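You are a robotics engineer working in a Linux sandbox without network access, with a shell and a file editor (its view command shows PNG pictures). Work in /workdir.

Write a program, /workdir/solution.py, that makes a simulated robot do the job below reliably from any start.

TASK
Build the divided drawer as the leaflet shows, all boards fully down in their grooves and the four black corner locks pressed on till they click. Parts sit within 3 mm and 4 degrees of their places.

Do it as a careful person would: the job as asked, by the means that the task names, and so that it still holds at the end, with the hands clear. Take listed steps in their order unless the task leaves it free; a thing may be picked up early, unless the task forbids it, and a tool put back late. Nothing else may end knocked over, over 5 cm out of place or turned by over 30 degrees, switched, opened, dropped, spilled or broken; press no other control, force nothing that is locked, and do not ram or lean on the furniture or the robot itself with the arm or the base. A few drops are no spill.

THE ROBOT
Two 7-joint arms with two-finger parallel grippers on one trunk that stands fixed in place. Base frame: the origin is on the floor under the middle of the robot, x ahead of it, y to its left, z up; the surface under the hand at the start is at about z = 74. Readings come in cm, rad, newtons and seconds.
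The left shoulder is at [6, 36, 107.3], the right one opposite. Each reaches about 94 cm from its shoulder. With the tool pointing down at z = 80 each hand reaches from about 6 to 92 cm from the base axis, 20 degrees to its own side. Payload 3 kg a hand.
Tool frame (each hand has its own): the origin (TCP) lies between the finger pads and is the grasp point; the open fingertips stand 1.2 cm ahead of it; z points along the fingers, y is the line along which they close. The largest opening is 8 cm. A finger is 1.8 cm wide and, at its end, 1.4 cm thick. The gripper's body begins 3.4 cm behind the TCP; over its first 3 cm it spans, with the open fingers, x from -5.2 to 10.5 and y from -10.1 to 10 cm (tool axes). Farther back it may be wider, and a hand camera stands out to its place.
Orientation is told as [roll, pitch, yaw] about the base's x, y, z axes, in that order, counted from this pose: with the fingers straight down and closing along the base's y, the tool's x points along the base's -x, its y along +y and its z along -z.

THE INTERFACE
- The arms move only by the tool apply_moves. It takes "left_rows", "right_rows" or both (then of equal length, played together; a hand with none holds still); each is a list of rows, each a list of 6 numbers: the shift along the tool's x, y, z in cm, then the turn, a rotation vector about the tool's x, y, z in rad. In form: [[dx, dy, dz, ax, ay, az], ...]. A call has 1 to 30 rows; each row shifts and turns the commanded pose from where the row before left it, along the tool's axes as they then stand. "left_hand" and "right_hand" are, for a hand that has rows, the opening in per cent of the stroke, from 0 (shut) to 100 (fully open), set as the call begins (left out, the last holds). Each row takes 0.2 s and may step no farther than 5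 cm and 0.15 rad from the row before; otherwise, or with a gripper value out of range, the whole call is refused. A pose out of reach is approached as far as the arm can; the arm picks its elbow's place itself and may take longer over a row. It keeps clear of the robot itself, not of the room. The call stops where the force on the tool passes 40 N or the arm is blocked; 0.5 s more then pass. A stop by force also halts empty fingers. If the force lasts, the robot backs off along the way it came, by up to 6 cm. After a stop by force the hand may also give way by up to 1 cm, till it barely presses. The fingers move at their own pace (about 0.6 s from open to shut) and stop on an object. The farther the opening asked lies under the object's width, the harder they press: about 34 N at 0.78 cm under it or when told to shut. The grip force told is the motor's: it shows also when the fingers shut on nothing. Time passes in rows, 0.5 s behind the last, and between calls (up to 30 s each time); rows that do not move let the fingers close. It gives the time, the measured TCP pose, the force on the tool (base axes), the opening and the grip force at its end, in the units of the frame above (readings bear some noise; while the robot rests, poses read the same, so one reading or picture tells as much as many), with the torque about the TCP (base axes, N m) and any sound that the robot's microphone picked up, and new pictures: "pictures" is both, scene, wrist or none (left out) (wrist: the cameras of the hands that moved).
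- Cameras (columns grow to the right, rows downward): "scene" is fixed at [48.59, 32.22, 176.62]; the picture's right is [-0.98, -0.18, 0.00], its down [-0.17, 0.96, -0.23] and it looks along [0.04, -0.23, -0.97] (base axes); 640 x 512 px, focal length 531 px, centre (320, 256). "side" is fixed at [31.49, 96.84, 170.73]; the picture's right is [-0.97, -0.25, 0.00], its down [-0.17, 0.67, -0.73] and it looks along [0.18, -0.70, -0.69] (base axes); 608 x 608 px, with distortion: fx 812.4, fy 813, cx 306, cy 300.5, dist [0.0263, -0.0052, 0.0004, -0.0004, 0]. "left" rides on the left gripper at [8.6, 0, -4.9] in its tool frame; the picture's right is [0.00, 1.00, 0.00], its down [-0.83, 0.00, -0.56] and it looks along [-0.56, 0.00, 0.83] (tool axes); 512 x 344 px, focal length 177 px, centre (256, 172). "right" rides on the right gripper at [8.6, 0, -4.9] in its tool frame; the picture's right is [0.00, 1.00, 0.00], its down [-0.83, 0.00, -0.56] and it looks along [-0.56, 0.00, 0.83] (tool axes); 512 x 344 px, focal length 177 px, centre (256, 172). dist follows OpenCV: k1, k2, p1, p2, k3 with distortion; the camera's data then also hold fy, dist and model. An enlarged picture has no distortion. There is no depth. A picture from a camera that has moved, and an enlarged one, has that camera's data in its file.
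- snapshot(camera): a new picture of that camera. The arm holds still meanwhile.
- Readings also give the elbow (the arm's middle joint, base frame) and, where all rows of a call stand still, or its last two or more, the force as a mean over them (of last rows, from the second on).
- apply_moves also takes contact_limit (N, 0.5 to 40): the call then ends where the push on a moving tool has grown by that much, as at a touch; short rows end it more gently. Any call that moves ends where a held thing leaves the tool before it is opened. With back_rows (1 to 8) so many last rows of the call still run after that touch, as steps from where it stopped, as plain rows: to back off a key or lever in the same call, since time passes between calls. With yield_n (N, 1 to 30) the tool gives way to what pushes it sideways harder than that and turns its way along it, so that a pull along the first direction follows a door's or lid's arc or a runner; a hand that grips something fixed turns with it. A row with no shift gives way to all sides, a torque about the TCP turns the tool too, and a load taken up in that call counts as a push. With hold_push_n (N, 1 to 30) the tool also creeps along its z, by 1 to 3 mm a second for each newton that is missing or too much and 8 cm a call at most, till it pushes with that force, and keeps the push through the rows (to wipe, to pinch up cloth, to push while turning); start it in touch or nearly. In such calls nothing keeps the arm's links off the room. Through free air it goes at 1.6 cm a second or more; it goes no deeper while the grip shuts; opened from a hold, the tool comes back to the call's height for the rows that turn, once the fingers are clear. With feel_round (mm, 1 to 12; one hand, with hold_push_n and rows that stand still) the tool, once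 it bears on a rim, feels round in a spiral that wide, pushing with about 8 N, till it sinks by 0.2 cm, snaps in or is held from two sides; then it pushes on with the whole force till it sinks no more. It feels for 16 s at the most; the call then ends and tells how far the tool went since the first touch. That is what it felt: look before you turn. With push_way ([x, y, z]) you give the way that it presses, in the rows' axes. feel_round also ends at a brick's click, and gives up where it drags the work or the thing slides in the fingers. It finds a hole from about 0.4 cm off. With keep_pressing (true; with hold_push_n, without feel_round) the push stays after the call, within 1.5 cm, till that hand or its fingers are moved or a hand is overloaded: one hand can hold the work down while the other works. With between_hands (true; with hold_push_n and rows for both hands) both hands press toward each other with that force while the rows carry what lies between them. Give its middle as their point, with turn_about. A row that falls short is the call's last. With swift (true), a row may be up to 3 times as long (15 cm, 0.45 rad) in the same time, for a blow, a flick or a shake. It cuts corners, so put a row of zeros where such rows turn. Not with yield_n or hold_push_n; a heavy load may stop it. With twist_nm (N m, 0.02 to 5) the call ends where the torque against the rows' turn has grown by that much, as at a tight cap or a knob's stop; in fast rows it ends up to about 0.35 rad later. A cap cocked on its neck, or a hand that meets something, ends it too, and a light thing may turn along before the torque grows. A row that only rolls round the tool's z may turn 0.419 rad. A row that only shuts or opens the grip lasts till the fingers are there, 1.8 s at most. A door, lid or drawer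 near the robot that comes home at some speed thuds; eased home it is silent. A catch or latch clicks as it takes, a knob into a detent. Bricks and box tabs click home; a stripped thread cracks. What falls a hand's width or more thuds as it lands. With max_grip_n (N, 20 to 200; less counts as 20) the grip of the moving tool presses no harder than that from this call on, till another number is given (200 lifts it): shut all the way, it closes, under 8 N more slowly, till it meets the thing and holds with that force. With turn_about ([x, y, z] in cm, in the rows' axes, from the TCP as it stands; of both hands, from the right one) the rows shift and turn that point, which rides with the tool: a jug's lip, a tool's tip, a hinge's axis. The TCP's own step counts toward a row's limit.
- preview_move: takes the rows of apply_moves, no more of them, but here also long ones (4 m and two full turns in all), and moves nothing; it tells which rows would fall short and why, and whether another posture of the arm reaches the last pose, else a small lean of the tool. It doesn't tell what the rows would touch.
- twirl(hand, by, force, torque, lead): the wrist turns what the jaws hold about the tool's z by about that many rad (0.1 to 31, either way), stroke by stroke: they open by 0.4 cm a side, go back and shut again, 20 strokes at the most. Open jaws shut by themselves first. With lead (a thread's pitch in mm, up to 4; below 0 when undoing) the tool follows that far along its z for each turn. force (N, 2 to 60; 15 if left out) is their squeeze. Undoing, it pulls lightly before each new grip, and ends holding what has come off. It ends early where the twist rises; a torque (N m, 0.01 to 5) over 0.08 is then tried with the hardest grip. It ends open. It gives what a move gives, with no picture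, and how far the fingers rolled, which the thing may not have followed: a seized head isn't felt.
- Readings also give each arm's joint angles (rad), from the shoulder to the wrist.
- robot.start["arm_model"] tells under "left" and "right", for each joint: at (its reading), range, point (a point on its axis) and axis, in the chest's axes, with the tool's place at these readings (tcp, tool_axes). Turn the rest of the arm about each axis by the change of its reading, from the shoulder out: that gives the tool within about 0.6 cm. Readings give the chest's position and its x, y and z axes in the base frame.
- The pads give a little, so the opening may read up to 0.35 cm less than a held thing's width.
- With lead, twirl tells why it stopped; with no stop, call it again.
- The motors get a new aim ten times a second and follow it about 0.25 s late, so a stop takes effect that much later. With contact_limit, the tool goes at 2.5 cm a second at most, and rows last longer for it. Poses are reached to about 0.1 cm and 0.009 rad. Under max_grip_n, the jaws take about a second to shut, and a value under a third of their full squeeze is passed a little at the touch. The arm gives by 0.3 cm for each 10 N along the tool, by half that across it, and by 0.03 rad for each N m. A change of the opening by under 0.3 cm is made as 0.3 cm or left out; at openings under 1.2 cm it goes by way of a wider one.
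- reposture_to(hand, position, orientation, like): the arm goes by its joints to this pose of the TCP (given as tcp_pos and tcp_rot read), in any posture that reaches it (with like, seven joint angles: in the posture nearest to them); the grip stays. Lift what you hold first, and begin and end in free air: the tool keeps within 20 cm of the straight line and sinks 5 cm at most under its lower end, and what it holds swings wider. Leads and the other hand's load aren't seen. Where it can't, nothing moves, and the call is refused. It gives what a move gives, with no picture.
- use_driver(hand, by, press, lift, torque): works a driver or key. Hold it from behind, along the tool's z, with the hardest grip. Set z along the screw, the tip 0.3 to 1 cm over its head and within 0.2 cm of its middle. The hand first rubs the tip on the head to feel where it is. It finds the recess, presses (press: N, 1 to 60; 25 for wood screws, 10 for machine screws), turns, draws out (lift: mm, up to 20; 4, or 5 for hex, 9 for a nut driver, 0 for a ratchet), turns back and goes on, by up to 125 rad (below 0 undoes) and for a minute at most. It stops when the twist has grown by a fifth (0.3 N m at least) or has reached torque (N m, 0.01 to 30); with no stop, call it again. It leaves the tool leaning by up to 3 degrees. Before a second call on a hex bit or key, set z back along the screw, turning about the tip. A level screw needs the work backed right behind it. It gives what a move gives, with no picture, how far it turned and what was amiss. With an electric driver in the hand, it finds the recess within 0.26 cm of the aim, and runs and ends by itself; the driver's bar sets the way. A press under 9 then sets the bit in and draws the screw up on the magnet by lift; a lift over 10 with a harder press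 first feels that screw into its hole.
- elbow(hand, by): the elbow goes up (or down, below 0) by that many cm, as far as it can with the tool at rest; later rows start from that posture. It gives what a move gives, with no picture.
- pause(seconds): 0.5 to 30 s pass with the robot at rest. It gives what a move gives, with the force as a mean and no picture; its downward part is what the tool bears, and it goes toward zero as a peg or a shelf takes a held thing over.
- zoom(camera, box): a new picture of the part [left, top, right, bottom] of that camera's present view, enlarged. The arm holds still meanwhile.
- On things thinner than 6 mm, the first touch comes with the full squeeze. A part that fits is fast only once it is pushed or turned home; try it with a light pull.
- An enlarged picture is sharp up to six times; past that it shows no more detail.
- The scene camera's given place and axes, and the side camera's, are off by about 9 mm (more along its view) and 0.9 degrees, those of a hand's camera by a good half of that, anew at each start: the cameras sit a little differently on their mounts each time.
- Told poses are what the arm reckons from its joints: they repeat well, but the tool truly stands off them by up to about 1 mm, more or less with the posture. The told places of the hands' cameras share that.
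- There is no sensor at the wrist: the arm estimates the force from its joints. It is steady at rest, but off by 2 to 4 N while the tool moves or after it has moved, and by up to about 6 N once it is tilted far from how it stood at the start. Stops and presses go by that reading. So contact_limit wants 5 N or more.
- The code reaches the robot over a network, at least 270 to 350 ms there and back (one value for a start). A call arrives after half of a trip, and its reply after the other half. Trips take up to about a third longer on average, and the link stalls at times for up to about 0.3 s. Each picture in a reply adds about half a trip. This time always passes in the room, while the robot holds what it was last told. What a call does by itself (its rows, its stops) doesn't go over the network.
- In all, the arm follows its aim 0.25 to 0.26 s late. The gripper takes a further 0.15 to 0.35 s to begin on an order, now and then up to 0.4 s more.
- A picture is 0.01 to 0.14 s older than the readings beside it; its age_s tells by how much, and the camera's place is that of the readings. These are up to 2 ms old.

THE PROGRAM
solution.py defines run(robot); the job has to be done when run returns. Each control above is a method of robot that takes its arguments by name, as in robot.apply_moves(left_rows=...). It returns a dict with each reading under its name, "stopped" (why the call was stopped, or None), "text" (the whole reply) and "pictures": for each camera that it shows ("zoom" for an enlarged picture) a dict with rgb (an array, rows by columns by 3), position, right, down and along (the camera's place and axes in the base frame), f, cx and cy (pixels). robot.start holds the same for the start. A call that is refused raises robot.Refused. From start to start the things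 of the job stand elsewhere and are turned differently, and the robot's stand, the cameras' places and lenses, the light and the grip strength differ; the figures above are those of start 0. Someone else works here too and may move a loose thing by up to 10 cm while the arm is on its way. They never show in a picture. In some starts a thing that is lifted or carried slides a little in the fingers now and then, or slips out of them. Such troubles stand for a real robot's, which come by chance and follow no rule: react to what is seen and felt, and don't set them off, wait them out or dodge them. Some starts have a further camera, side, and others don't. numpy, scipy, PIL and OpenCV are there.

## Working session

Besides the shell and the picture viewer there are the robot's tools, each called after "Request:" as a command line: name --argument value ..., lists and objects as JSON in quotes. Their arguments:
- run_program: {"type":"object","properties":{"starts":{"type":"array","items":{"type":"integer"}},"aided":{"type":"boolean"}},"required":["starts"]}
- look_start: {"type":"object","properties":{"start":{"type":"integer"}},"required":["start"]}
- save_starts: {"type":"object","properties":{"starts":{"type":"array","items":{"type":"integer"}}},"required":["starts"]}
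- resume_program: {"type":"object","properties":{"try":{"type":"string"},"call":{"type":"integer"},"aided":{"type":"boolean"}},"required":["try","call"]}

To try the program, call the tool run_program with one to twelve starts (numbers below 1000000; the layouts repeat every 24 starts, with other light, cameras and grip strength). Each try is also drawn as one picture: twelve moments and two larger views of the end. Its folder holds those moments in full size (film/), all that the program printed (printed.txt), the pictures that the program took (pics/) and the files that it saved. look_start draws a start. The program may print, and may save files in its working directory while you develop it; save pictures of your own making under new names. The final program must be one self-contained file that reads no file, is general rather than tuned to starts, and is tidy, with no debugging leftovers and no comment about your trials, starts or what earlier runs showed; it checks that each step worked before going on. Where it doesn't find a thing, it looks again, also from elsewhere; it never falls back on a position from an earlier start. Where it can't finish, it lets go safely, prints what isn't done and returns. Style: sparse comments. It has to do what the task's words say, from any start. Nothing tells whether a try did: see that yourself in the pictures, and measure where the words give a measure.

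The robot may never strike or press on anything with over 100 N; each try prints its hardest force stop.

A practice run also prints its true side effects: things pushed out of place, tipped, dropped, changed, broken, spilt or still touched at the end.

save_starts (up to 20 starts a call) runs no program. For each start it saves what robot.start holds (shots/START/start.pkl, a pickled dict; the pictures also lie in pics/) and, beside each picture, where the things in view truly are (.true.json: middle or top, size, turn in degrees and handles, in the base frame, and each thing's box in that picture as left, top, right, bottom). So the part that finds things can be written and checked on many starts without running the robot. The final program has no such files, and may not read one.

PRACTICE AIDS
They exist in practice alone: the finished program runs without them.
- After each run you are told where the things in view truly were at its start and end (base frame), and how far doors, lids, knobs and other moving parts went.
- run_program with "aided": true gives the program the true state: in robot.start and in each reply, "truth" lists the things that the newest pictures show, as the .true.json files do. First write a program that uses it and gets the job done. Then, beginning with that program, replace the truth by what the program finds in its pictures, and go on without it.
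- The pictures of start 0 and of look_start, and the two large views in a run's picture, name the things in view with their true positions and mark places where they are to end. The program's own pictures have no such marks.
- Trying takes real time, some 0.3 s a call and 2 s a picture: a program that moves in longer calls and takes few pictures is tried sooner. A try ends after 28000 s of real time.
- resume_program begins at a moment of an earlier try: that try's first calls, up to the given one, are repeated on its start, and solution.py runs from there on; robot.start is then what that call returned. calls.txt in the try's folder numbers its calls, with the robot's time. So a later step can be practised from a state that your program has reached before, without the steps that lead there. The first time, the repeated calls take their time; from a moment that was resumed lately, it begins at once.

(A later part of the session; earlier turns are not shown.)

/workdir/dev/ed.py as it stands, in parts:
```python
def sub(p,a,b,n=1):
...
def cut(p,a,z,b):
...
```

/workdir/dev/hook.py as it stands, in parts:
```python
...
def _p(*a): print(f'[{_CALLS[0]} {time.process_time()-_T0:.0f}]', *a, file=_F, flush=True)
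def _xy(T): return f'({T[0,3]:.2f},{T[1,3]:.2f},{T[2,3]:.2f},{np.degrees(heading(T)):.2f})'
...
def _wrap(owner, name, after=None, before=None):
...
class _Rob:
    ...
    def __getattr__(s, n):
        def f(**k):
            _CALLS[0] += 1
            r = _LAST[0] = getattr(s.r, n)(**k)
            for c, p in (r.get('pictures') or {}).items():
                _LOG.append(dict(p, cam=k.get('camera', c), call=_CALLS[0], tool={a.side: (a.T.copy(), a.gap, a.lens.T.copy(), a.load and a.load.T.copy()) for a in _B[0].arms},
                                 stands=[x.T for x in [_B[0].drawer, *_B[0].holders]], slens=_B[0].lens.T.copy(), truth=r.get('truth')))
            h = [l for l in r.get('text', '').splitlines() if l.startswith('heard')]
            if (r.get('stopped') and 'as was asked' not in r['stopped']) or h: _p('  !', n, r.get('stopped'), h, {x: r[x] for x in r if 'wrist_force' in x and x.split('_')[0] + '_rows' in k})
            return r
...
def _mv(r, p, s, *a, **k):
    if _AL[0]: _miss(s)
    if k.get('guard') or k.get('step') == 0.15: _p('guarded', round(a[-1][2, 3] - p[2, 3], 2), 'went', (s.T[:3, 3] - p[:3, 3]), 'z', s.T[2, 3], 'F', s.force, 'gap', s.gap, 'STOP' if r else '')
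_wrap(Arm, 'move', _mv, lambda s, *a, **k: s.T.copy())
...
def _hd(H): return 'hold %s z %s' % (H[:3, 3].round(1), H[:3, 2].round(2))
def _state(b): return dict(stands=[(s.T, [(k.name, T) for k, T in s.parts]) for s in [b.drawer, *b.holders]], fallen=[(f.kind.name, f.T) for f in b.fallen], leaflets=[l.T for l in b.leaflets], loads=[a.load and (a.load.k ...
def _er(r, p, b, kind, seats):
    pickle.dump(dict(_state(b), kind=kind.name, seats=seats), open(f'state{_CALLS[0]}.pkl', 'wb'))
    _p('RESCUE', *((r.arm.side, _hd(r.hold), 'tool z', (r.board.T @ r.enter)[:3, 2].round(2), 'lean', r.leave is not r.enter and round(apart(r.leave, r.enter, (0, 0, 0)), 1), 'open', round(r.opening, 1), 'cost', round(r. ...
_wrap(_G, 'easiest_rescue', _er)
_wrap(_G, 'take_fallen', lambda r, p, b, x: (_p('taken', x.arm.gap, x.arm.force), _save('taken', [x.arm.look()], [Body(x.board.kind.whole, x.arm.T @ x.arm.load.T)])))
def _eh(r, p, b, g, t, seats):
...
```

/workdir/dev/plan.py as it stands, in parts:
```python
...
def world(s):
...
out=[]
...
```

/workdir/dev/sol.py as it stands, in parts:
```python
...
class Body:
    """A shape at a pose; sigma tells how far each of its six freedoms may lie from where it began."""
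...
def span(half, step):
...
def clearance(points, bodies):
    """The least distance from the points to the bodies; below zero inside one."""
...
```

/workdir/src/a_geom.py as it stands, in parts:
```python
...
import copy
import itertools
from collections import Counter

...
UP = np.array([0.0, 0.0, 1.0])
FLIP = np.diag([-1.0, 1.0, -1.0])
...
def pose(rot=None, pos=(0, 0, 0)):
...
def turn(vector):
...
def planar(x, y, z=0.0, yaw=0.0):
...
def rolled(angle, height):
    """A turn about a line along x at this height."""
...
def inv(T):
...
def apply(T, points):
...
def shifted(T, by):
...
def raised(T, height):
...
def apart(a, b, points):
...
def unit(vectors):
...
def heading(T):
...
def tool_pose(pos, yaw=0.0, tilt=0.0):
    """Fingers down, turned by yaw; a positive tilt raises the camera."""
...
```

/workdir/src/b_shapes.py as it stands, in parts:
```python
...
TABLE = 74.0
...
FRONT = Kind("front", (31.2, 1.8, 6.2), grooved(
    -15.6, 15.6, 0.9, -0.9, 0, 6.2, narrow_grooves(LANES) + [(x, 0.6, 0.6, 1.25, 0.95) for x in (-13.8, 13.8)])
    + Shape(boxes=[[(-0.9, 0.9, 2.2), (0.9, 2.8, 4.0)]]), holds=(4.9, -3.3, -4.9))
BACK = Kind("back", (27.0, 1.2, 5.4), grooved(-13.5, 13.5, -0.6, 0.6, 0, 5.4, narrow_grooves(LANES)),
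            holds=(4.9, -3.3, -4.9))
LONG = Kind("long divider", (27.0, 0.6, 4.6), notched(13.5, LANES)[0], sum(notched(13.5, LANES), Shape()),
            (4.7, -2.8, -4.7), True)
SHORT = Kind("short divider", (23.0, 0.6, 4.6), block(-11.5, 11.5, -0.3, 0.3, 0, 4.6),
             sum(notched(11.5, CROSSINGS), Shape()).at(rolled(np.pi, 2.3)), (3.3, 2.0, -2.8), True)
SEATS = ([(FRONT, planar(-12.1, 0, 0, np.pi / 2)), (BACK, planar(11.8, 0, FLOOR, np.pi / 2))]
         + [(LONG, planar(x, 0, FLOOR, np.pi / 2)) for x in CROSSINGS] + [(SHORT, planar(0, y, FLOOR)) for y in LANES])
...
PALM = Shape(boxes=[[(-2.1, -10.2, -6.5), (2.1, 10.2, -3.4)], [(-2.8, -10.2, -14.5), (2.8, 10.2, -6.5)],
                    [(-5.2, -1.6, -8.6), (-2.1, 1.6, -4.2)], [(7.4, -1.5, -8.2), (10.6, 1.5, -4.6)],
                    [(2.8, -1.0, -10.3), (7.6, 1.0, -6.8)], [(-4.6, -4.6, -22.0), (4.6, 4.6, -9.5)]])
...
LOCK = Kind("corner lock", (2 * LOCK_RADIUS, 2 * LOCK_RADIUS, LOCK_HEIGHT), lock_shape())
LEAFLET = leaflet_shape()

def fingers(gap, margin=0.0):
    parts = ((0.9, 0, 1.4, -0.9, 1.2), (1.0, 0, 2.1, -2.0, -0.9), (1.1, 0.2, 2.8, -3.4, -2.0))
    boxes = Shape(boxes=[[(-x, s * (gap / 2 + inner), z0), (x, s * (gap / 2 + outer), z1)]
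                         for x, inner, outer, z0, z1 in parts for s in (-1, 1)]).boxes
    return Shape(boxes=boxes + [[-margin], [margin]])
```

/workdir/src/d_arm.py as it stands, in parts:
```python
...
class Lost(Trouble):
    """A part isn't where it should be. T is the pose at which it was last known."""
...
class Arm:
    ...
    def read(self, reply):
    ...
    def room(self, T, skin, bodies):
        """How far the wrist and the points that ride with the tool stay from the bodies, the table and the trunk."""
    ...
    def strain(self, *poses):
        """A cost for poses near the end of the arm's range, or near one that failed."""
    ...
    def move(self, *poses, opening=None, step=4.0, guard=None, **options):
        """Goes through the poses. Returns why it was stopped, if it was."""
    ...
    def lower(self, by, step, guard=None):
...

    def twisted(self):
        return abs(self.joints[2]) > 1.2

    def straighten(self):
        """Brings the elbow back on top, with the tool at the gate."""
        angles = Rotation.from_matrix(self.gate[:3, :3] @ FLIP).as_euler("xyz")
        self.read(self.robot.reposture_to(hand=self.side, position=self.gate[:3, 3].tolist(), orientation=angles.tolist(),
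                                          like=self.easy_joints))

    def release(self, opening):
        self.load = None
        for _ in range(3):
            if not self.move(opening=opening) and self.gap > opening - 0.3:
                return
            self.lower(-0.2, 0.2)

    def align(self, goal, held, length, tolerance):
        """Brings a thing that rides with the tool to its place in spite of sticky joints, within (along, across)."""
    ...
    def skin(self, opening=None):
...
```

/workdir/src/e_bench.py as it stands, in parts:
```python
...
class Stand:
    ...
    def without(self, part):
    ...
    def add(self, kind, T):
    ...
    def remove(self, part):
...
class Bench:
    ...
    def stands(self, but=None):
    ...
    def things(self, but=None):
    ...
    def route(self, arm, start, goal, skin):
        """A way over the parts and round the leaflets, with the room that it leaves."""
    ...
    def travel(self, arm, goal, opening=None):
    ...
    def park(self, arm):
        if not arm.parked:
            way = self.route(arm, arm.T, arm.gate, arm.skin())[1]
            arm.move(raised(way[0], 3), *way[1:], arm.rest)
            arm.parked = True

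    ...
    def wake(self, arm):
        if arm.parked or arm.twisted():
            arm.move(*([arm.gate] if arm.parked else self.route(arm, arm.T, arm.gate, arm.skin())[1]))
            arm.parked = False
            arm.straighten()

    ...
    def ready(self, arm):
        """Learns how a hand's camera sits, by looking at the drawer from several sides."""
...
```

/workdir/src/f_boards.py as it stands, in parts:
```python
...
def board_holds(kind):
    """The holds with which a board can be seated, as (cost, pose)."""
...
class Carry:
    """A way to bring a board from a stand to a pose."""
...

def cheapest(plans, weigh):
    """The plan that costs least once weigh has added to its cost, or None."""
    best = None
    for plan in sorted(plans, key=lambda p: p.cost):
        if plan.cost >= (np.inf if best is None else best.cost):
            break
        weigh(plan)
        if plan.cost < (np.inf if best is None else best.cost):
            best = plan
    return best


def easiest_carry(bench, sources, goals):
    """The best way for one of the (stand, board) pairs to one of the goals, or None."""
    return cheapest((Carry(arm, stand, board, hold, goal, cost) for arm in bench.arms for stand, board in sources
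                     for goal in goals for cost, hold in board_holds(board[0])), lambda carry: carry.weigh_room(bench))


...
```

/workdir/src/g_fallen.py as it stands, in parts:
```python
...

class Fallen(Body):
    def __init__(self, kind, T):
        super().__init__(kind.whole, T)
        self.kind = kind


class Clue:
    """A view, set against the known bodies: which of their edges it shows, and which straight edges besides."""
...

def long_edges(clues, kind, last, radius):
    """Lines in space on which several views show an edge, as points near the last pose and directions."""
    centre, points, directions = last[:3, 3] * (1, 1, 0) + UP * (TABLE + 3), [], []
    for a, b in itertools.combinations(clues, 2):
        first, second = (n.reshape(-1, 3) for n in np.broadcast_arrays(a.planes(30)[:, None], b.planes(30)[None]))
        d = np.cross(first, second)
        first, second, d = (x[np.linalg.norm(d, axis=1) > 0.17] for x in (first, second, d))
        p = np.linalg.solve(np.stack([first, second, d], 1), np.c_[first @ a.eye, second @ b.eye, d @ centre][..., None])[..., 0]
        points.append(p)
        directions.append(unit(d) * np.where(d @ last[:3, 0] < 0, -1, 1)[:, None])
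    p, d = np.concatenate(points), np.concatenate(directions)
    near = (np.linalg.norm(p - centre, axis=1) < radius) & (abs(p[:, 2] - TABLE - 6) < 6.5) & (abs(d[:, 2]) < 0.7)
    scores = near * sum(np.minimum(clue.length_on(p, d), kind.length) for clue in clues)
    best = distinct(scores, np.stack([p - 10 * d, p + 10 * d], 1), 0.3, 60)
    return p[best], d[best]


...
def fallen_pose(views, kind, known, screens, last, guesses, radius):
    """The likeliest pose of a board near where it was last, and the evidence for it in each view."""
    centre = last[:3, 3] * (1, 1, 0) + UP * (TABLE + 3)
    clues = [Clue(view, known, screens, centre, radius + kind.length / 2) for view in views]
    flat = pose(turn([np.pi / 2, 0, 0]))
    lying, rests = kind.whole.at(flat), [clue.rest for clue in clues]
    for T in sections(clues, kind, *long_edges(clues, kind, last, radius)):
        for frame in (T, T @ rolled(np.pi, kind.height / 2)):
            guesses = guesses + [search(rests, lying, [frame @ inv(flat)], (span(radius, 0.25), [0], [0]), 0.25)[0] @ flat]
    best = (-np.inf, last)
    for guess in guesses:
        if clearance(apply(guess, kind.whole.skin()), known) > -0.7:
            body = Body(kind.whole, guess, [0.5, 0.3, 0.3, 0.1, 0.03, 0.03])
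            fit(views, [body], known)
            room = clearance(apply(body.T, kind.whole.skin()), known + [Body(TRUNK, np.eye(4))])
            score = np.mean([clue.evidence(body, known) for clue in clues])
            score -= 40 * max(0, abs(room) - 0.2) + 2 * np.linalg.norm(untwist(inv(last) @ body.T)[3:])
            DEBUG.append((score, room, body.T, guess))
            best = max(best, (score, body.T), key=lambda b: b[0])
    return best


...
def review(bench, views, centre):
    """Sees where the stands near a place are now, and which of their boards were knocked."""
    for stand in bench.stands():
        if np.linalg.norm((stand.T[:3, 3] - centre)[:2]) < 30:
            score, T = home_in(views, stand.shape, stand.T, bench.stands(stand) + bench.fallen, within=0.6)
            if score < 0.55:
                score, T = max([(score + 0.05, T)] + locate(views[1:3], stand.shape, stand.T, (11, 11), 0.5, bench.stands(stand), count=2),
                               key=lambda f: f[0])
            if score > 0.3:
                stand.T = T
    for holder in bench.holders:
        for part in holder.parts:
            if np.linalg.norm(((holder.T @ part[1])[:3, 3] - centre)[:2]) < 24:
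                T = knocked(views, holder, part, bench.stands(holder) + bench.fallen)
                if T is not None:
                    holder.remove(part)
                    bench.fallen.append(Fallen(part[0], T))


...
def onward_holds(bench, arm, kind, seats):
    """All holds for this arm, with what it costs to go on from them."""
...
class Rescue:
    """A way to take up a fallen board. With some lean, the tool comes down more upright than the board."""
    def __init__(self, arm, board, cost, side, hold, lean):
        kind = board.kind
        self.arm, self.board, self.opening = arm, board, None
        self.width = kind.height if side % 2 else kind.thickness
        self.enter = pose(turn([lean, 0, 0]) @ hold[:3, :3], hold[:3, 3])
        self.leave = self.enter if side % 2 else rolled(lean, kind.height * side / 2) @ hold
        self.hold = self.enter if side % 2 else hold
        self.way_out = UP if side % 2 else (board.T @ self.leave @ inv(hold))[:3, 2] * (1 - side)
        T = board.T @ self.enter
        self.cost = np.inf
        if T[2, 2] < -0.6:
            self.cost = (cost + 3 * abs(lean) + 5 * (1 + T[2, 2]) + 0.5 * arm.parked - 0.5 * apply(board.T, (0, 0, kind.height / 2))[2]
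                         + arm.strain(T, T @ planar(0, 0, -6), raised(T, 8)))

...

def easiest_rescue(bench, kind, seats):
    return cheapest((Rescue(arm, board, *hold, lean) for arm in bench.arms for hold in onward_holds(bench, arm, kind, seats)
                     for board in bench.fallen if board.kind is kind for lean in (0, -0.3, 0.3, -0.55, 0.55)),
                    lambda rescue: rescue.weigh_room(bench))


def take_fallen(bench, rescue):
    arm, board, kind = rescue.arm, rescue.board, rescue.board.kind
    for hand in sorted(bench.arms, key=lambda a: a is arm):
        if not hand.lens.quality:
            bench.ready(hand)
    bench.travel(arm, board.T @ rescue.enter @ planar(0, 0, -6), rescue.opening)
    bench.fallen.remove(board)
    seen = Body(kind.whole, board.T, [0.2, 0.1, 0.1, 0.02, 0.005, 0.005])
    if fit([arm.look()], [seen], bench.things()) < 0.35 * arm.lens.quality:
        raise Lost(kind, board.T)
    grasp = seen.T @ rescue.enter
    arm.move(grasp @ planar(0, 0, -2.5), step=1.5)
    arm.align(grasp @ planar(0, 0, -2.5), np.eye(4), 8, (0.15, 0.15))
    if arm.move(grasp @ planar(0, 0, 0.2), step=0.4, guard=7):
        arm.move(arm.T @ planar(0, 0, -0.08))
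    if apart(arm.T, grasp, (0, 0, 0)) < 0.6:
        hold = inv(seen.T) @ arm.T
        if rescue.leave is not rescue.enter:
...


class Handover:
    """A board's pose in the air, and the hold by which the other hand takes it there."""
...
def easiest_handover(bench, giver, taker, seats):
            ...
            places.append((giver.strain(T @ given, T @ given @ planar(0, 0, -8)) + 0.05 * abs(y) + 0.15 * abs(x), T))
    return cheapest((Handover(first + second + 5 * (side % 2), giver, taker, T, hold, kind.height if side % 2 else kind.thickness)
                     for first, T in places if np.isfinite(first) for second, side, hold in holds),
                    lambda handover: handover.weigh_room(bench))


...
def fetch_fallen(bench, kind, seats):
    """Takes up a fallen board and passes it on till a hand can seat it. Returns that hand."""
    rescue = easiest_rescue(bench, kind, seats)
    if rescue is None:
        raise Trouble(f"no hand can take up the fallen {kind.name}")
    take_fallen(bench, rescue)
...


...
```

View /workdir/pics/a.png

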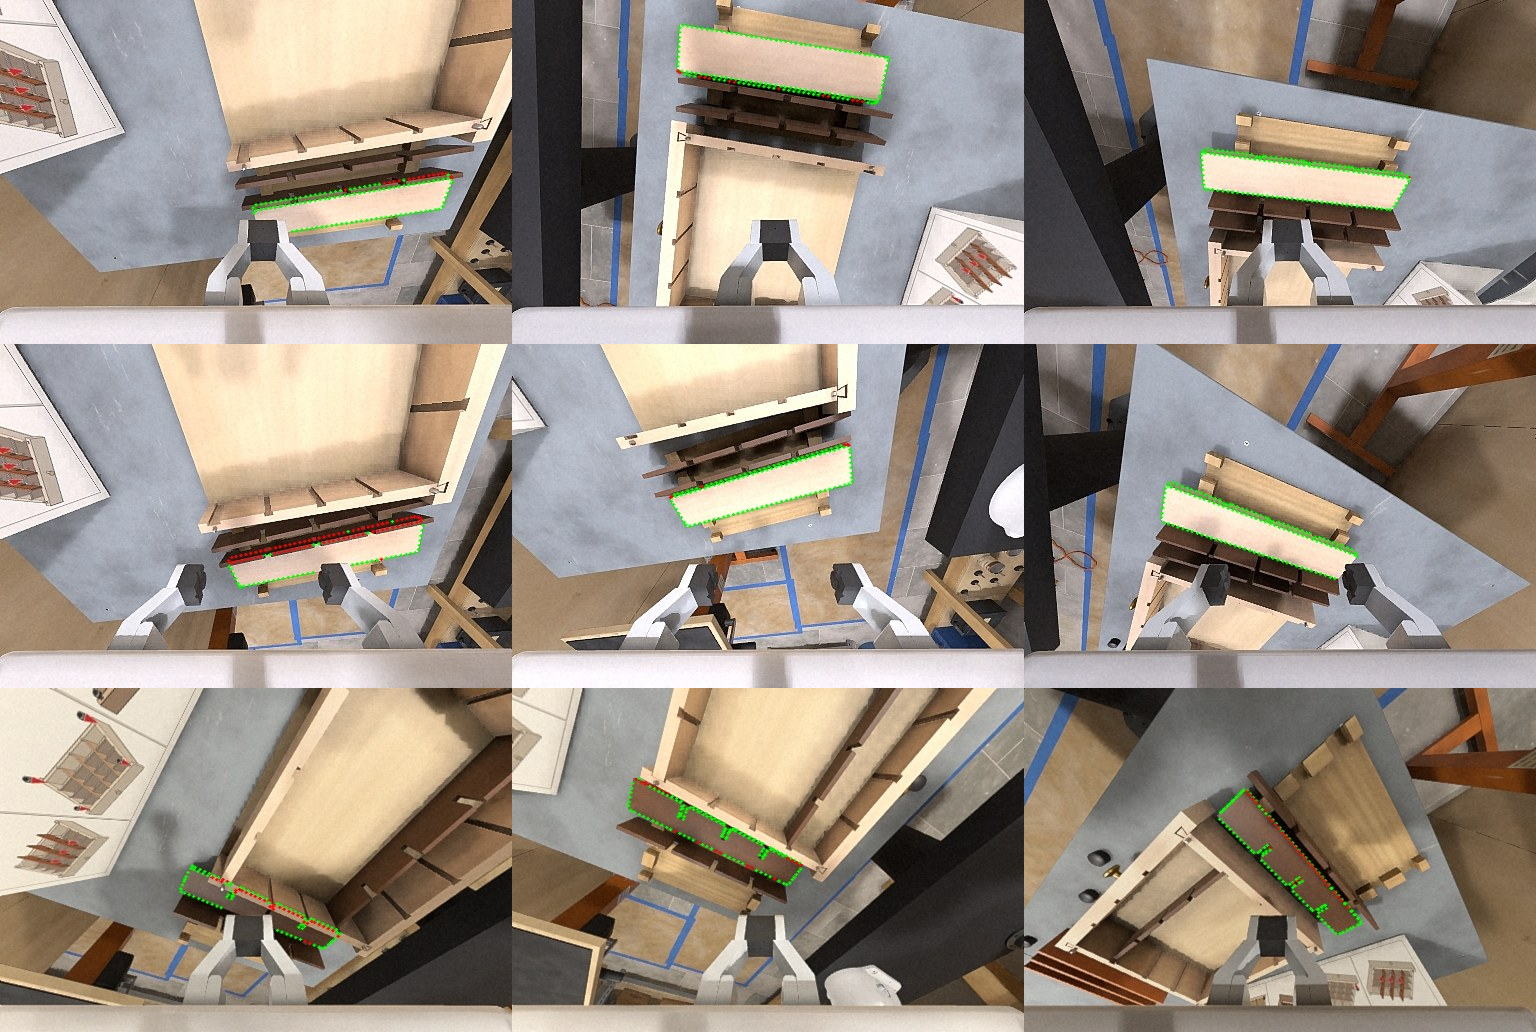

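```bash
cd /workdir; python3 - <<'EOF'
exec(open('/workdir/dev/ed.py').read())
sub('src/a_geom.py','import itertools\n','import functools\nimport itertools\n')
sub('src/b_shapes.py','def fingers(','@functools.lru_cache\ndef fingers(')
cut('src/d_arm.py','    def twisted','    def release','''    def twisted(self):
        return abs(self.joints[2]) > 1.2 and self.T[2, 2] < -0.85

    def straighten(self):
        """Brings the elbow back on top, with the tool at the gate or, if need be, farther out."""
        for T in (self.gate, shifted(self.gate, (20, -5 * self.sign, 0)), shifted(self.gate, (10, -5 * self.sign, 15))):
            self.move(T)
            angles = Rotation.from_matrix(T[:3, :3] @ FLIP).as_euler("xyz")
            try:
                return self.read(self.robot.reposture_to(hand=self.side, position=T[:3, 3].tolist(), orientation=angles.tolist(),
                                                         like=self.easy_joints))
            except self.robot.Refused:
                continue

''')
sub('src/e_bench.py','''            arm.move(*([arm.gate] if arm.parked else self.route(arm, arm.T, arm.gate, arm.skin())[1]))
''','''            if not arm.parked:
                arm.move(*self.route(arm, arm.T, arm.gate, arm.skin())[1])
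''')
sub('src/f_boards.py','''def cheapest(plans, weigh):
    """The plan that costs least once weigh has added to its cost, or None."""
    best = None
    for plan in sorted(plans, key=lambda p: p.cost):
        if plan.cost >= (np.inf if best is None else best.cost):
            break
        weigh(plan)
        if plan.cost < (np.inf if best is None else best.cost):
            best = plan
    return best
''','''def cheapest(bench, plans, limit=np.inf):
    """The plan that costs least, and less than the limit, once the room for it has been weighed, or None."""
    best = None
    for plan in sorted(plans, key=lambda p: p.cost):
        if plan.cost >= limit:
            break
        plan.weigh_room(bench)
        if plan.cost < limit:
            best, limit = plan, plan.cost
    return best
''')
sub('src/f_boards.py','''    return cheapest((Carry(arm, stand, board, hold, goal, cost) for arm in bench.arms for stand, board in sources
                     for goal in goals for cost, hold in board_holds(board[0])), lambda carry: carry.weigh_room(bench))''',
'''    return cheapest(bench, (Carry(arm, stand, board, hold, goal, cost) for arm in bench.arms for stand, board in sources
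                            for goal in goals for cost, hold in board_holds(board[0])))''')
sub('src/g_fallen.py','''    return cheapest((Handover(first + second + 5 * (side % 2), giver, taker, T, hold, kind.height if side % 2 else kind.thickness)
                     for first, T in places if np.isfinite(first) for second, side, hold in holds),
                    lambda handover: handover.weigh_room(bench))''','''    return cheapest(bench, (Handover(first + second + 5 * (side % 2), giver, taker, T, hold, kind.height if side % 2 else kind.thickness)
                            for first, T in places if np.isfinite(first) for second, side, hold in holds))''')
sub('src/g_fallen.py','''class Fallen(Body):
    def __init__(self, kind, T):
        super().__init__(kind.whole, T)
        self.kind = kind
''','''class Fallen(Body):
    """A board that lies or leans somewhere; if it is still in its slot, with its holder and its place there."""

    def __init__(self, kind, T, holder=None, slot=None):
        super().__init__(kind.whole, T)
        self.kind, self.holder, self.slot = kind, holder, slot
''')
sub('src/g_fallen.py','''    for stand in bench.stands():
        if np.linalg.norm((stand.T''','''    for board in list(bench.fallen):
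        if board.holder and np.linalg.norm((board.T[:3, 3] - centre)[:2]) < 22:
            bench.fallen.remove(board)
            board.holder.add(board.kind, board.slot)
    for stand in bench.stands():
        if np.linalg.norm((stand.T''')
sub('src/g_fallen.py','bench.fallen.append(Fallen(part[0], T))','bench.fallen.append(Fallen(part[0], T, holder, part[1]))')
sub('src/g_fallen.py','''        self.enter = pose(turn([lean, 0, 0]) @ hold[:3, :3], hold[:3, 3])
''','''        self.enter = pose(turn([lean, 0, 0]) @ hold[:3, :3], hold[:3, 3]) @ planar(0, 0, side % 2 * abs(np.sin(lean)) * kind.height / 2)
''')
sub('src/g_fallen.py','''            self.cost = (cost + 3 * abs(lean) + 5 * (1 + T[2, 2]) + 0.5 * arm.parked - 0.5 * apply(board.T, (0, 0, kind.height / 2))[2]
                         + arm.strain(T, T @ planar(0, 0, -6), raised(T, 8)))''','''            self.cost = (cost + (3 + 5 * (side % 2)) * abs(lean) + 5 * (1 + T[2, 2]) + 0.5 * arm.parked + 3 * bool(board.holder)
                         + arm.strain(T, T @ planar(0, 0, -6), raised(T, 8)))''')
cut('src/g_fallen.py','def easiest_rescue','def take_fallen','''def easiest_rescue(bench, boards, holds, limit=np.inf):
    return cheapest(bench, (Rescue(arm, board, cost, side, hold, lean) for arm in bench.arms for cost, side, hold in holds[arm]
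                            for board in boards if cost < limit and board.T[2] @ hold[:, 2] < -0.3
                            for lean in (0, -0.3, 0.3, -0.55, 0.55)), limit)


class Drag:
    """A way to bring a board to another pose with the shut fingertips pressed on it."""

    def __init__(self, arm, board, goal, spot, yaw, cost):
        self.arm, self.board = arm, board
        self.start = tool_pose(spot + 1.2 * UP, yaw)
        self.end = tool_pose(apply(goal @ inv(board.T), spot) + 1.2 * UP, yaw)
        self.cost = cost + 0.5 * arm.parked + arm.strain(self.start, self.end, raised(self.start, 8))

    def weigh_room(self, bench):
        rest = bench.things(self.board)
        beside = min(clearance(apply(T, fingers(0).skin()), rest) for T in (self.start, self.end))
        above = 0 if beside < 0.15 else min(self.arm.room(T, PALM.skin(), rest) for T in (self.start, self.end))
        self.cost += 2 * max(0, 0.6 - beside) + 4 * max(0, 0.6 - above) if above > 0.15 else np.inf


def drags(bench, board):
    """Poses to which a board can be dragged, each with the ways to do it."""
    kind, (along, normal, upward) = board.kind, board.T[:3, :3].T
    across, flat = unit(np.cross(UP, along)), abs(normal[2]) > 0.85
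    top = apply(board.T, (0, np.sign(normal[2]) * kind.thickness / 2, kind.height * (0.5 if flat else upward[2] > 0)))
    goals = [(shifted(board.T, along * by), span(9, 3), 0.15 * abs(by)) for by in (-3.5, 3.5, -6, 6, -9, 9)]
    if flat:
        goals += [(shifted(board.T, across * by), (-1, 0, 1), 0.15 * abs(by)) for by in (-1.5, 1.5, -3, 3)]
    else:
        goals.append((board.T @ rolled(-np.arctan(normal[2] / upward[2]), kind.height * (upward[2] < 0)), span(4, 2), 0))
    for goal, places, cost in goals:
        halfway = shifted(goal, (board.T - goal)[:3, 3] / 2)
        if min(clearance(apply(raised(T, 0.15), kind.whole.skin()), bench.things(board)) for T in (halfway, goal)) > -0.2:
            yield goal, [Drag(arm, board, goal, top + along * x + across * y, heading(board.T) + k * np.pi / 2, cost + 0.05 * abs(x) + abs(y))
                         for arm in bench.arms for x in places for y in (0, -0.6, 0.6) for k in range(4)]


def easiest_drag(bench, boards, holds, limit):
    """The drag after which a board is easiest to take up, if both together cost less than the limit."""
    best = None
    for board in boards:
        here = board.T
        for goal, ways in list(drags(bench, board)):
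            drag = cheapest(bench, ways, limit)
            board.T = goal
            rescue = drag and easiest_rescue(bench, [board], holds, limit - drag.cost)
            board.T = here
            if rescue:
                best, limit = drag, drag.cost + rescue.cost
    return best


def drag_board(bench, drag):
    arm, board = drag.arm, drag.board
    bench.ready(arm)
    bench.travel(arm, raised(drag.start, 3), 0)
    arm.align(raised(drag.start, 3), np.eye(4), 0, (0.15, 0.15))
    arm.lower(3.5, 0.4, guard=6)
    if arm.T[2, 3] < drag.start[2, 3] + 0.4:
        arm.move(shifted(arm.T, (drag.end - drag.start)[:3, 3]), step=0.3, hold_push_n=8)
    arm.shunned.append(drag.start)
    bench.fallen.remove(board)
    raise Lost(board.kind, board.T)


''')
sub('src/g_fallen.py','''    rescue = easiest_rescue(bench, kind, seats)
    if rescue is None:
''','''    boards = [board for board in bench.fallen if board.kind is kind]
    holds = {arm: onward_holds(bench, arm, kind, seats) for arm in bench.arms}
    rescue = easiest_rescue(bench, boards, holds)
    if rescue is None or rescue.cost > 16:
        drag = easiest_drag(bench, boards, holds, min(28, rescue.cost - 2) if rescue else 28)
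        if drag is not None:
            drag_board(bench, drag)
    if rescue is None:
''')
sub('src/g_fallen.py','''        raise Lost(kind, board.T)
    grasp = seen.T''','''        raise Lost(kind, board.T)
    grasp = seen.T''')
# keep the last pose's middle over the board's middle
sub('src/g_fallen.py','''    """Lines in space on which several views show an edge, as points near the last pose and directions."""
    centre, points, directions = last[:3, 3] * (1, 1, 0) + UP * (TABLE + 3), [], []''','''    """Lines in space on which several views show an edge, as points near the centre and directions."""
    points, directions = [], []''')
sub('src/g_fallen.py','def long_edges(clues, kind, last, radius):','def long_edges(clues, kind, centre, along, radius):')
sub('src/g_fallen.py','d @ last[:3, 0] < 0','d @ along < 0')
sub('src/g_fallen.py','long_edges(clues, kind, last, radius)):','long_edges(clues, kind, centre, last[:3, 0], radius)):')

cut('dev/hook.py','def _er(r','_wrap(_G, \'take_fallen\'','''def _er(r, p, b, boards, holds, limit=np.inf):
    if np.isfinite(limit): return
    pickle.dump(dict(_state(b), kind=boards[0].kind.name), open(f'state{_CALLS[0]}.pkl', 'wb'))
    _p('RESCUE', *((r.arm.side, _hd(r.hold), 'tool z', (r.board.T @ r.enter)[:3, 2].round(2), 'lean', r.leave is not r.enter and round(apart(r.leave, r.enter, (0, 0, 0)), 1), 'open', round(r.opening, 1), 'cost', round(r.cost, 1)) if r else ['NONE']))
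_wrap(_G, 'easiest_rescue', _er)
_wrap(_G, 'easiest_drag', lambda r, p, *a: _p('RESCUE drag', *((r.arm.side, _xy(r.start), (r.end - r.start)[:3, 3].round(1), round(r.cost, 1)) if r else ['NONE'])))
''')
sub('dev/hook.py',"if k.get('guard') or k.get('step') == 0.15: _p('guarded', round(a[-1][2, 3] - p[2, 3], 2),","if k.get('guard') or k.get('step') == 0.15 or k.get('hold_push_n'): _p('guarded', a and round(a[-1][2, 3] - p[2, 3], 2),")
sub('dev/hook.py','''            r = _LAST[0] = getattr(s.r, n)(**k)
''','''            try: r = _LAST[0] = getattr(s.r, n)(**k)
            except s.Refused as e: _p('  ! REFUSED', n, e, [a.joints for a in _B[0].arms]); raise
''')
EOF
cat > dev/f3.py <<'EOF'
# replan from a saved state: f3.py RUNDIR CALL
import sys; ARGS=sys.argv[1:]; sys.argv=['x']
exec(open('/workdir/dev/plan.py').read())
KINDS={k.name:k for k in (FRONT,BACK,LONG,SHORT,LOCK)}
def hd(H): return 'hold %s z %s' % (H[:3, 3].round(1), H[:3, 2].round(2))
def load_state(run,call):
    st=pickle.load(open(f'runs/{run}/state{call}.pkl','rb')); b=world(int(run.split('start')[1])%24)
    for s,(T,parts) in zip([b.drawer,*b.holders],st['stands']): s.T=T; s.parts=[(KINDS[n],P) for n,P in parts]; s.shape=s.without(None)
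    b.fallen=[Fallen(KINDS[f[0]],f[1]) for f in st['fallen']]; b.leaflets=[Body(LEAFLET,T) for T in st['leaflets']]
    kind,seat=SEATS[len(b.drawer.parts)]; return b,st,kind,[seat,seat@planar(0,0,0,np.pi)][:1+kind.reversible]
if __name__=='__main__':
  for a in ARGS:
    run,call=a.split(':'); b,st,kind,seats=load_state(run,call); t=time.time()
    boards=[x for x in b.fallen if x.kind is kind]; holds={arm:onward_holds(b,arm,kind,seats) for arm in b.arms}
    r=easiest_rescue(b,boards,holds); print(a,'rescue',r and (r.arm.side,hd(r.hold),round(r.cost,1)),round(time.time()-t,1)); t=time.time()
    d=easiest_drag(b,boards,holds,28); print('  drag',d and (d.arm.side,d.start[:3,3],(d.end-d.start)[:3,3],round(d.cost,1)),round(time.time()-t,1))
    if d:
        d.board.T=shifted(d.board.T,(d.end-d.start)[:3,3]); r=easiest_rescue(b,boards,holds); print('  then',r and (r.arm.side,hd(r.hold),round(r.cost,1)))
EOF
python3 dev/f3.py 022_start2:56 022_start2:119 022_start5:135
```

```text
022_start2:56 rescue ('right', 'hold [-12.   -0.8   2.7] z [ 0.25  0.97 -0.  ]', np.float64(19.3)) 4.0
  drag ('left', array([51.41 , 28.694, 78.326]), array([-0.083,  2.999, -0.   ]), 0.9) 2.1
  then ('left', 'hold [-6.  -0.2  2.7] z [ 0.  1. -0.]', np.float64(9.5))
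022_start2:119 rescue ('left', 'hold [-7.5 -0.8  2.7] z [ 0.  1. -0.]', np.float64(15.3)) 2.1
  drag ('left', array([51.694, 26.516, 78.315]), array([-0.31 ,  2.984, -0.   ]), 0.9) 3.4
  then ('left', 'hold [ 6.  -0.2  2.7] z [ 0.  1. -0.]', np.float64(9.5))
022_start5:135 rescue None 6.5
  drag ('left', array([55.318, 12.227, 77.716]), array([ 9.   ,  0.079, -0.001]), np.float64(1.8)) 11.3
  then ('left', 'hold [ 7.5 -0.1  2.3] z [ 0.25 -0.97  0.  ]', np.float64(10.9))
```

```bash
cd /workdir; ls; ls src dev; wc -l src/*; cat dev/build.sh
```

```text
__pycache__
dev
dump.py
pics
runs
shots
solution.py
src
start0
dev:
build.sh
cal.pkl
drop.py
e1.py
e2.py
e3.py
e4.py
e5.py
e6.py
ed.py
f1.py
f2.py
f3.py
hook.py
hook_palm.py
layouts.py
lf.pkl
lg.py
lib0.py
mont.py
plan.out
plan.py
reach.py
show.py
sol.py
src_021
sum.sh
t1.py
t10.py
t11.py
t12.py
t13.py
t14.py
t15.py
t16.py
t17.py
t18.py
t19.py
t2.py
t20.py
t21.py
t22.py
t23.py
t24.py
t25.py
t3.py
t4.py
t5.py
t6.py
t7.py
t8.py
t9.py
tr.py
vt.py

src:
a_geom.py
b_shapes.py
c_vision.py
d_arm.py
e_bench.py
f_boards.py
g_fallen.py
h_locks.py
i_run.py
    96 src/a_geom.py
   182 src/b_shapes.py
   355 src/c_vision.py
   181 src/d_arm.py
   288 src/e_bench.py
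   302 src/f_boards.py
   473 src/g_fallen.py
   297 src/h_locks.py
    22 src/i_run.py
  2196 total
#!/bin/bash
cd /workdir; cat src/*.py > dev/sol.py; cp dev/sol.py solution.py; for f in "$@"; do cat dev/$f >> solution.py; done; python3 -m py_compile solution.py && wc -l solution.py
```

```bash
cd /workdir; cat src/a_geom.py src/b_shapes.py
```

```text
"""Builds the divided drawer: front, back, long dividers, short dividers, corner locks.

Lengths are in cm. Poses are 4x4 matrices in the robot's base frame. The drawer's own frame lies on
the table under the middle of its inside, with x from the front to the back.
"""
import copy
import functools
import itertools
from collections import Counter

import cv2
import numpy as np
from scipy import ndimage
from scipy.spatial import cKDTree
from scipy.spatial.transform import Rotation

UP = np.array([0.0, 0.0, 1.0])
FLIP = np.diag([-1.0, 1.0, -1.0])


class Trouble(Exception):
    """A step could not be done."""


# ---------------------------------------------------------------- poses

def pose(rot=None, pos=(0, 0, 0)):
    T = np.eye(4)
    if rot is not None:
        T[:3, :3] = rot
    T[:3, 3] = pos
    return T


def turn(vector):
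    return cv2.Rodrigues(np.array(vector, float))[0]


def planar(x, y, z=0.0, yaw=0.0):
    return pose(turn([0, 0, yaw]), (x, y, z))


def rolled(angle, height):
    """A turn about a line along x at this height."""
    return planar(0, 0, height) @ pose(turn([angle, 0, 0])) @ planar(0, 0, -height)


def twist(v):
    return pose(turn(v[3:]), v[:3])


def untwist(T):
    return np.r_[T[:3, 3], Rotation.from_matrix(T[:3, :3]).as_rotvec()]


def inv(T):
    return pose(T[:3, :3].T, -T[:3, :3].T @ T[:3, 3])


def apply(T, points):
    return np.asarray(points, float) @ T[:3, :3].T + T[:3, 3]


def shifted(T, by):
    return pose(T[:3, :3], T[:3, 3] + by)


def raised(T, height):
    return shifted(T, UP * height)


def apart(a, b, points):
    return np.linalg.norm(apply(a, points) - apply(b, points), axis=-1).max()


def unit(vectors):
    return vectors / (np.linalg.norm(vectors, axis=-1, keepdims=True) + 1e-9)


def heading(T):
    return np.arctan2(T[1, 0], T[0, 0])


def levelled(T, z):
    return planar(T[0, 3], T[1, 3], z, heading(T))


def wrap(angle):
    return (angle + np.pi) % (2 * np.pi) - np.pi


def tool_pose(pos, yaw=0.0, tilt=0.0):
    """Fingers down, turned by yaw; a positive tilt raises the camera."""
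    return pose(turn([0, 0, yaw]) @ turn([0, tilt, 0]) @ FLIP, pos)


# ---------------------------------------------------------------- shapes of the parts

class Shape:
    """Sharp edges, for finding a thing in pictures, and boxes that fill it."""

    def __init__(self, edges=(), boxes=()):
        self.edges = np.array(edges, float).reshape(-1, 2, 3)
        self.boxes = np.sort(np.array(boxes, float).reshape(-1, 2, 3), axis=1)
        self._samples = self._skin = None

    def __add__(self, other):
        return Shape(np.r_[self.edges, other.edges], np.r_[self.boxes, other.boxes])

    def at(self, T):
        return Shape(apply(T, self.edges), apply(T, self.boxes))

    def samples(self):
        """Points along the edges, their directions and their edges' numbers."""
        if self._samples is None:
            span = self.edges[:, 1] - self.edges[:, 0]
            length = np.linalg.norm(span, axis=1)
            count = np.maximum(1, (length / 0.1).astype(int))
            ids = np.repeat(np.arange(len(count)), count)
            along = np.concatenate([(np.arange(n) + 0.5) / n for n in count])
            inner = (np.minimum(along, 1 - along) * length[ids] > 0.1) | (abs(along - 0.5) < 0.26)
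            ids, along = ids[inner], along[inner]
            self._samples = self.edges[ids, 0] + span[ids] * along[:, None], span[ids] / length[ids, None], ids
        return self._samples

    def skin(self):
        """Points all over the boxes' faces."""
        if self._skin is None:
            faces = []
            for low, high in self.boxes:
                pitch = 0.8 if (high - low).min() < 5 else 1.3
                grid = np.array(list(itertools.product(*(np.linspace(a, b, int((b - a) / pitch) + 2) for a, b in zip(low, high)))))
                faces.append(grid[((grid == low) | (grid == high)).any(1)])
            self._skin = np.concatenate(faces)
        return self._skin


def outline(corners, z):
    return [[(*a, z), (*b, z)] for a, b in zip(corners, corners[1:] + corners[:1])]


def uprights(corners, z0, z1):
    return [[(*c, z0), (*c, z1)] for c in corners]


def block(x0, x1, y0, y1, z0, z1):
    corners = [(x0, y0), (x1, y0), (x1, y1), (x0, y1)]
    return Shape(outline(corners, z1) + uprights(corners, z0, z1), [[(x0, y0, z0), (x1, y1, z1)]])


def grooved(x0, x1, plain, face, z0, z1, grooves):
    """An upright board along x, with grooves (middle, width, mouth, foot, depth) in its face at y = face."""
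    inward = np.sign(plain - face)
    top, lips, boxes, start = [(x0, plain), (x0, face)], [], [], x0
    for middle, width, mouth, foot, depth in sorted(grooves):
        y = face + inward * depth
        top += [(middle - mouth / 2, face), (middle - foot / 2, y), (middle + foot / 2, y), (middle + mouth / 2, face)]
        lips += [(middle - width / 2, face), (middle + width / 2, face)]
        boxes += [[(start, plain, z0), (middle - width / 2, face, z1)],
                  [(middle - width, plain, z0), (middle + width, y, z1)]]
        start = middle + width / 2
    top += [(x1, face), (x1, plain)]
    boxes.append([(start, plain, z0), (x1, face, z1)])
    ends = [(x0, plain), (x0, face), (x1, face), (x1, plain)]
    return Shape(outline(top, z1) + uprights(lips, z0 + 0.3, z1 - 0.4) + uprights(ends, z0 + 0.3, z1), boxes)


TABLE = 74.0
FLOOR, RIM, STUD_TOP = 0.8, 6.2, 6.9
CROSSINGS, LANES = (-5.6, 0.0, 5.6), (-6.6, 0.0, 6.6)
STUDS = ((11.8, 14.05), (11.8, -14.05), (-10.8, 13.8), (-10.8, -13.8))
LOCK_RADIUS, LOCK_HEIGHT = 1.1, 1.25


def narrow_grooves(places):
    return [(x, 0.7, 0.94, 0.94, 0.4) for x in places]


def base_shape():
    shape = Shape([[(x, -13.2, FLOOR), (x, 13.2, FLOOR)] for x in (-11.2, 13.6)],
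                  [[(-11.2, -13.2, 0), (13.6, 13.2, FLOOR)]])
    for s in (-1, 1):
        shape += grooved(-11.2, 13.6, s * 14.4, s * 13.2, 0, RIM, narrow_grooves(CROSSINGS) + [(11.8, 1.3, 1.54, 1.54, 0.4)])
        stops = (-11.2, -5.95, -5.25, -0.35, 0.35, 5.25, 5.95, 11.15, 12.45, 13.6)
        shape += Shape([[(a, s * 13.2, FLOOR), (b, s * 13.2, FLOOR)] for a, b in zip(stops[::2], stops[1::2])])
        y = s * 13.8
        tail = [(-11.2, y - 0.25), (-12.1, y - 0.55), (-12.1, y + 0.55), (-11.2, y + 0.25)]
        shape += Shape(uprights(tail[1:3], 0.3, RIM - 0.4), [[(-12.1, y - 0.3, 0), (-11.2, y + 0.3, RIM - 0.3)]])
    return shape + Shape(boxes=[[(x - 0.2, y - 0.2, RIM), (x + 0.2, y + 0.2, STUD_TOP)] for x, y in STUDS])


def notched(half, places):
    """The upper half of a divider with notches, and the lower half."""
    upper = Shape(boxes=[[(-half, -0.3, 0), (half, 0.3, 2.3)]])
    stops = [-half] + [x + d for x in places for d in (-0.35, 0.35)] + [half]
    for a, b in zip(stops[::2], stops[1::2]):
        left, right = a + 0.12 * (a > -half), b - 0.12 * (b < half)
        upper += Shape(outline([(left, -0.3), (right, -0.3), (right, 0.3), (left, 0.3)], 4.6)
                       + uprights([(a, -0.3), (b, -0.3), (b, 0.3), (a, 0.3)], 2.3, 4.3),
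                       [[(a, -0.3, 0), (b, 0.3, 4.6)]])
    return upper, Shape(block(-half, half, -0.3, 0.3, 2.3, 0).edges)


def foot(length, thickness):
    return Shape(block(-length / 2, length / 2, -thickness / 2, thickness / 2, 0, 0).edges[:4])


class Kind:
    """A sort of part. Its frame lies at the middle of its foot, with x along it.

    shape has the edges that show while it stands among others, whole has them all.
    """

    def __init__(self, name, size, shape, whole=None, holds=(), reversible=False):
        self.name, self.shape, self.holds, self.reversible = name, shape, holds, reversible
        self.length, self.thickness, self.height = size
        self.whole = whole or shape + foot(self.length, self.thickness)


BASE = base_shape()
FRONT = Kind("front", (31.2, 1.8, 6.2), grooved(
    -15.6, 15.6, 0.9, -0.9, 0, 6.2, narrow_grooves(LANES) + [(x, 0.6, 0.6, 1.25, 0.95) for x in (-13.8, 13.8)])
    + Shape(boxes=[[(-0.9, 0.9, 2.2), (0.9, 2.8, 4.0)]]), holds=(4.9, -3.3, -4.9))
BACK = Kind("back", (27.0, 1.2, 5.4), grooved(-13.5, 13.5, -0.6, 0.6, 0, 5.4, narrow_grooves(LANES)),
            holds=(4.9, -3.3, -4.9))
LONG = Kind("long divider", (27.0, 0.6, 4.6), notched(13.5, LANES)[0], sum(notched(13.5, LANES), Shape()),
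            (4.7, -2.8, -4.7), True)
SHORT = Kind("short divider", (23.0, 0.6, 4.6), block(-11.5, 11.5, -0.3, 0.3, 0, 4.6),
             sum(notched(11.5, CROSSINGS), Shape()).at(rolled(np.pi, 2.3)), (3.3, 2.0, -2.8), True)

SEATS = ([(FRONT, planar(-12.1, 0, 0, np.pi / 2)), (BACK, planar(11.8, 0, FLOOR, np.pi / 2))]
         + [(LONG, planar(x, 0, FLOOR, np.pi / 2)) for x in CROSSINGS] + [(SHORT, planar(0, y, FLOOR)) for y in LANES])

SHELF = 0.5
HOLDERS = ((((FRONT, 5.85), (BACK, 1.15), (LONG, -2.55), (LONG, -5.95)), 10.9, 8.1),
           (((LONG, 5.25), (SHORT, 1.75), (SHORT, -1.75), (SHORT, -5.25)), 9.4, 7.45))


def holder_shape(slots, half_x, half_y):
    shape = block(-half_x, half_x, -half_y, half_y, 0, SHELF)
    stops = [-half_y] + sorted(y + s * (kind.thickness / 2 + 0.05) for kind, y in slots for s in (-1, 1)) + [half_y]
    for s in (-1, 1):
        for a, b in zip(stops[::2], stops[1::2]):
            comb = block(s * (half_x - 1.8), s * half_x, a, b, SHELF, 1.9)
            shape += Shape(comb.edges[:4], comb.boxes)
    return shape


def lock_shape():
    ring = [(LOCK_RADIUS * np.cos(a), LOCK_RADIUS * np.sin(a)) for a in np.arange(16) * np.pi / 8]
    return Shape(outline(ring, LOCK_HEIGHT) + outline(ring, 0.16),
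                 [[(-x * 0.97, -y * 0.97, 0), (x * 0.97, y * 0.97, LOCK_HEIGHT)] for x, y in ring[1:4]])


def leaflet_shape():
    corners = [(-9.6, -21, 0.7), (-9.6, 21, 0.7), (5.25, 21, 26.4), (5.25, -21, 26.4)]
    return Shape(list(zip(corners, corners[1:] + corners[:1])),
                 [[(-9.6 + 0.578 * z, -21, z), (9.6, 21, z + 1.2)] for z in np.arange(0, 26, 1.2)])


PALM = Shape(boxes=[[(-2.1, -10.2, -6.5), (2.1, 10.2, -3.4)], [(-2.8, -10.2, -14.5), (2.8, 10.2, -6.5)],
                    [(-5.2, -1.6, -8.6), (-2.1, 1.6, -4.2)], [(7.4, -1.5, -8.2), (10.6, 1.5, -4.6)],
                    [(2.8, -1.0, -10.3), (7.6, 1.0, -6.8)], [(-4.6, -4.6, -22.0), (4.6, 4.6, -9.5)]])
WRIST = np.array([(5.6 * np.cos(a), y, 5.6 * np.sin(a)) for a in np.arange(24) * np.pi / 12 for y in np.arange(-6, 13.5, 1.2)])
TRUNK = Shape(boxes=[[(-150, -150, 50), (150, 150, TABLE)]]
              + [[(6 - a, y - b, 50), (6 + a, y + b, 116)] for y in (-36, 36) for a, b in ((12, 6), (9.5, 9.5), (6, 12))])
LOCK = Kind("corner lock", (2 * LOCK_RADIUS, 2 * LOCK_RADIUS, LOCK_HEIGHT), lock_shape())
LEAFLET = leaflet_shape()


@functools.lru_cache
def fingers(gap, margin=0.0):
    parts = ((0.9, 0, 1.4, -0.9, 1.2), (1.0, 0, 2.1, -2.0, -0.9), (1.1, 0.2, 2.8, -3.4, -2.0))
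    boxes = Shape(boxes=[[(-x, s * (gap / 2 + inner), z0), (x, s * (gap / 2 + outer), z1)]
                         for x, inner, outer, z0, z1 in parts for s in (-1, 1)]).boxes
    return Shape(boxes=boxes + [[-margin], [margin]])
```

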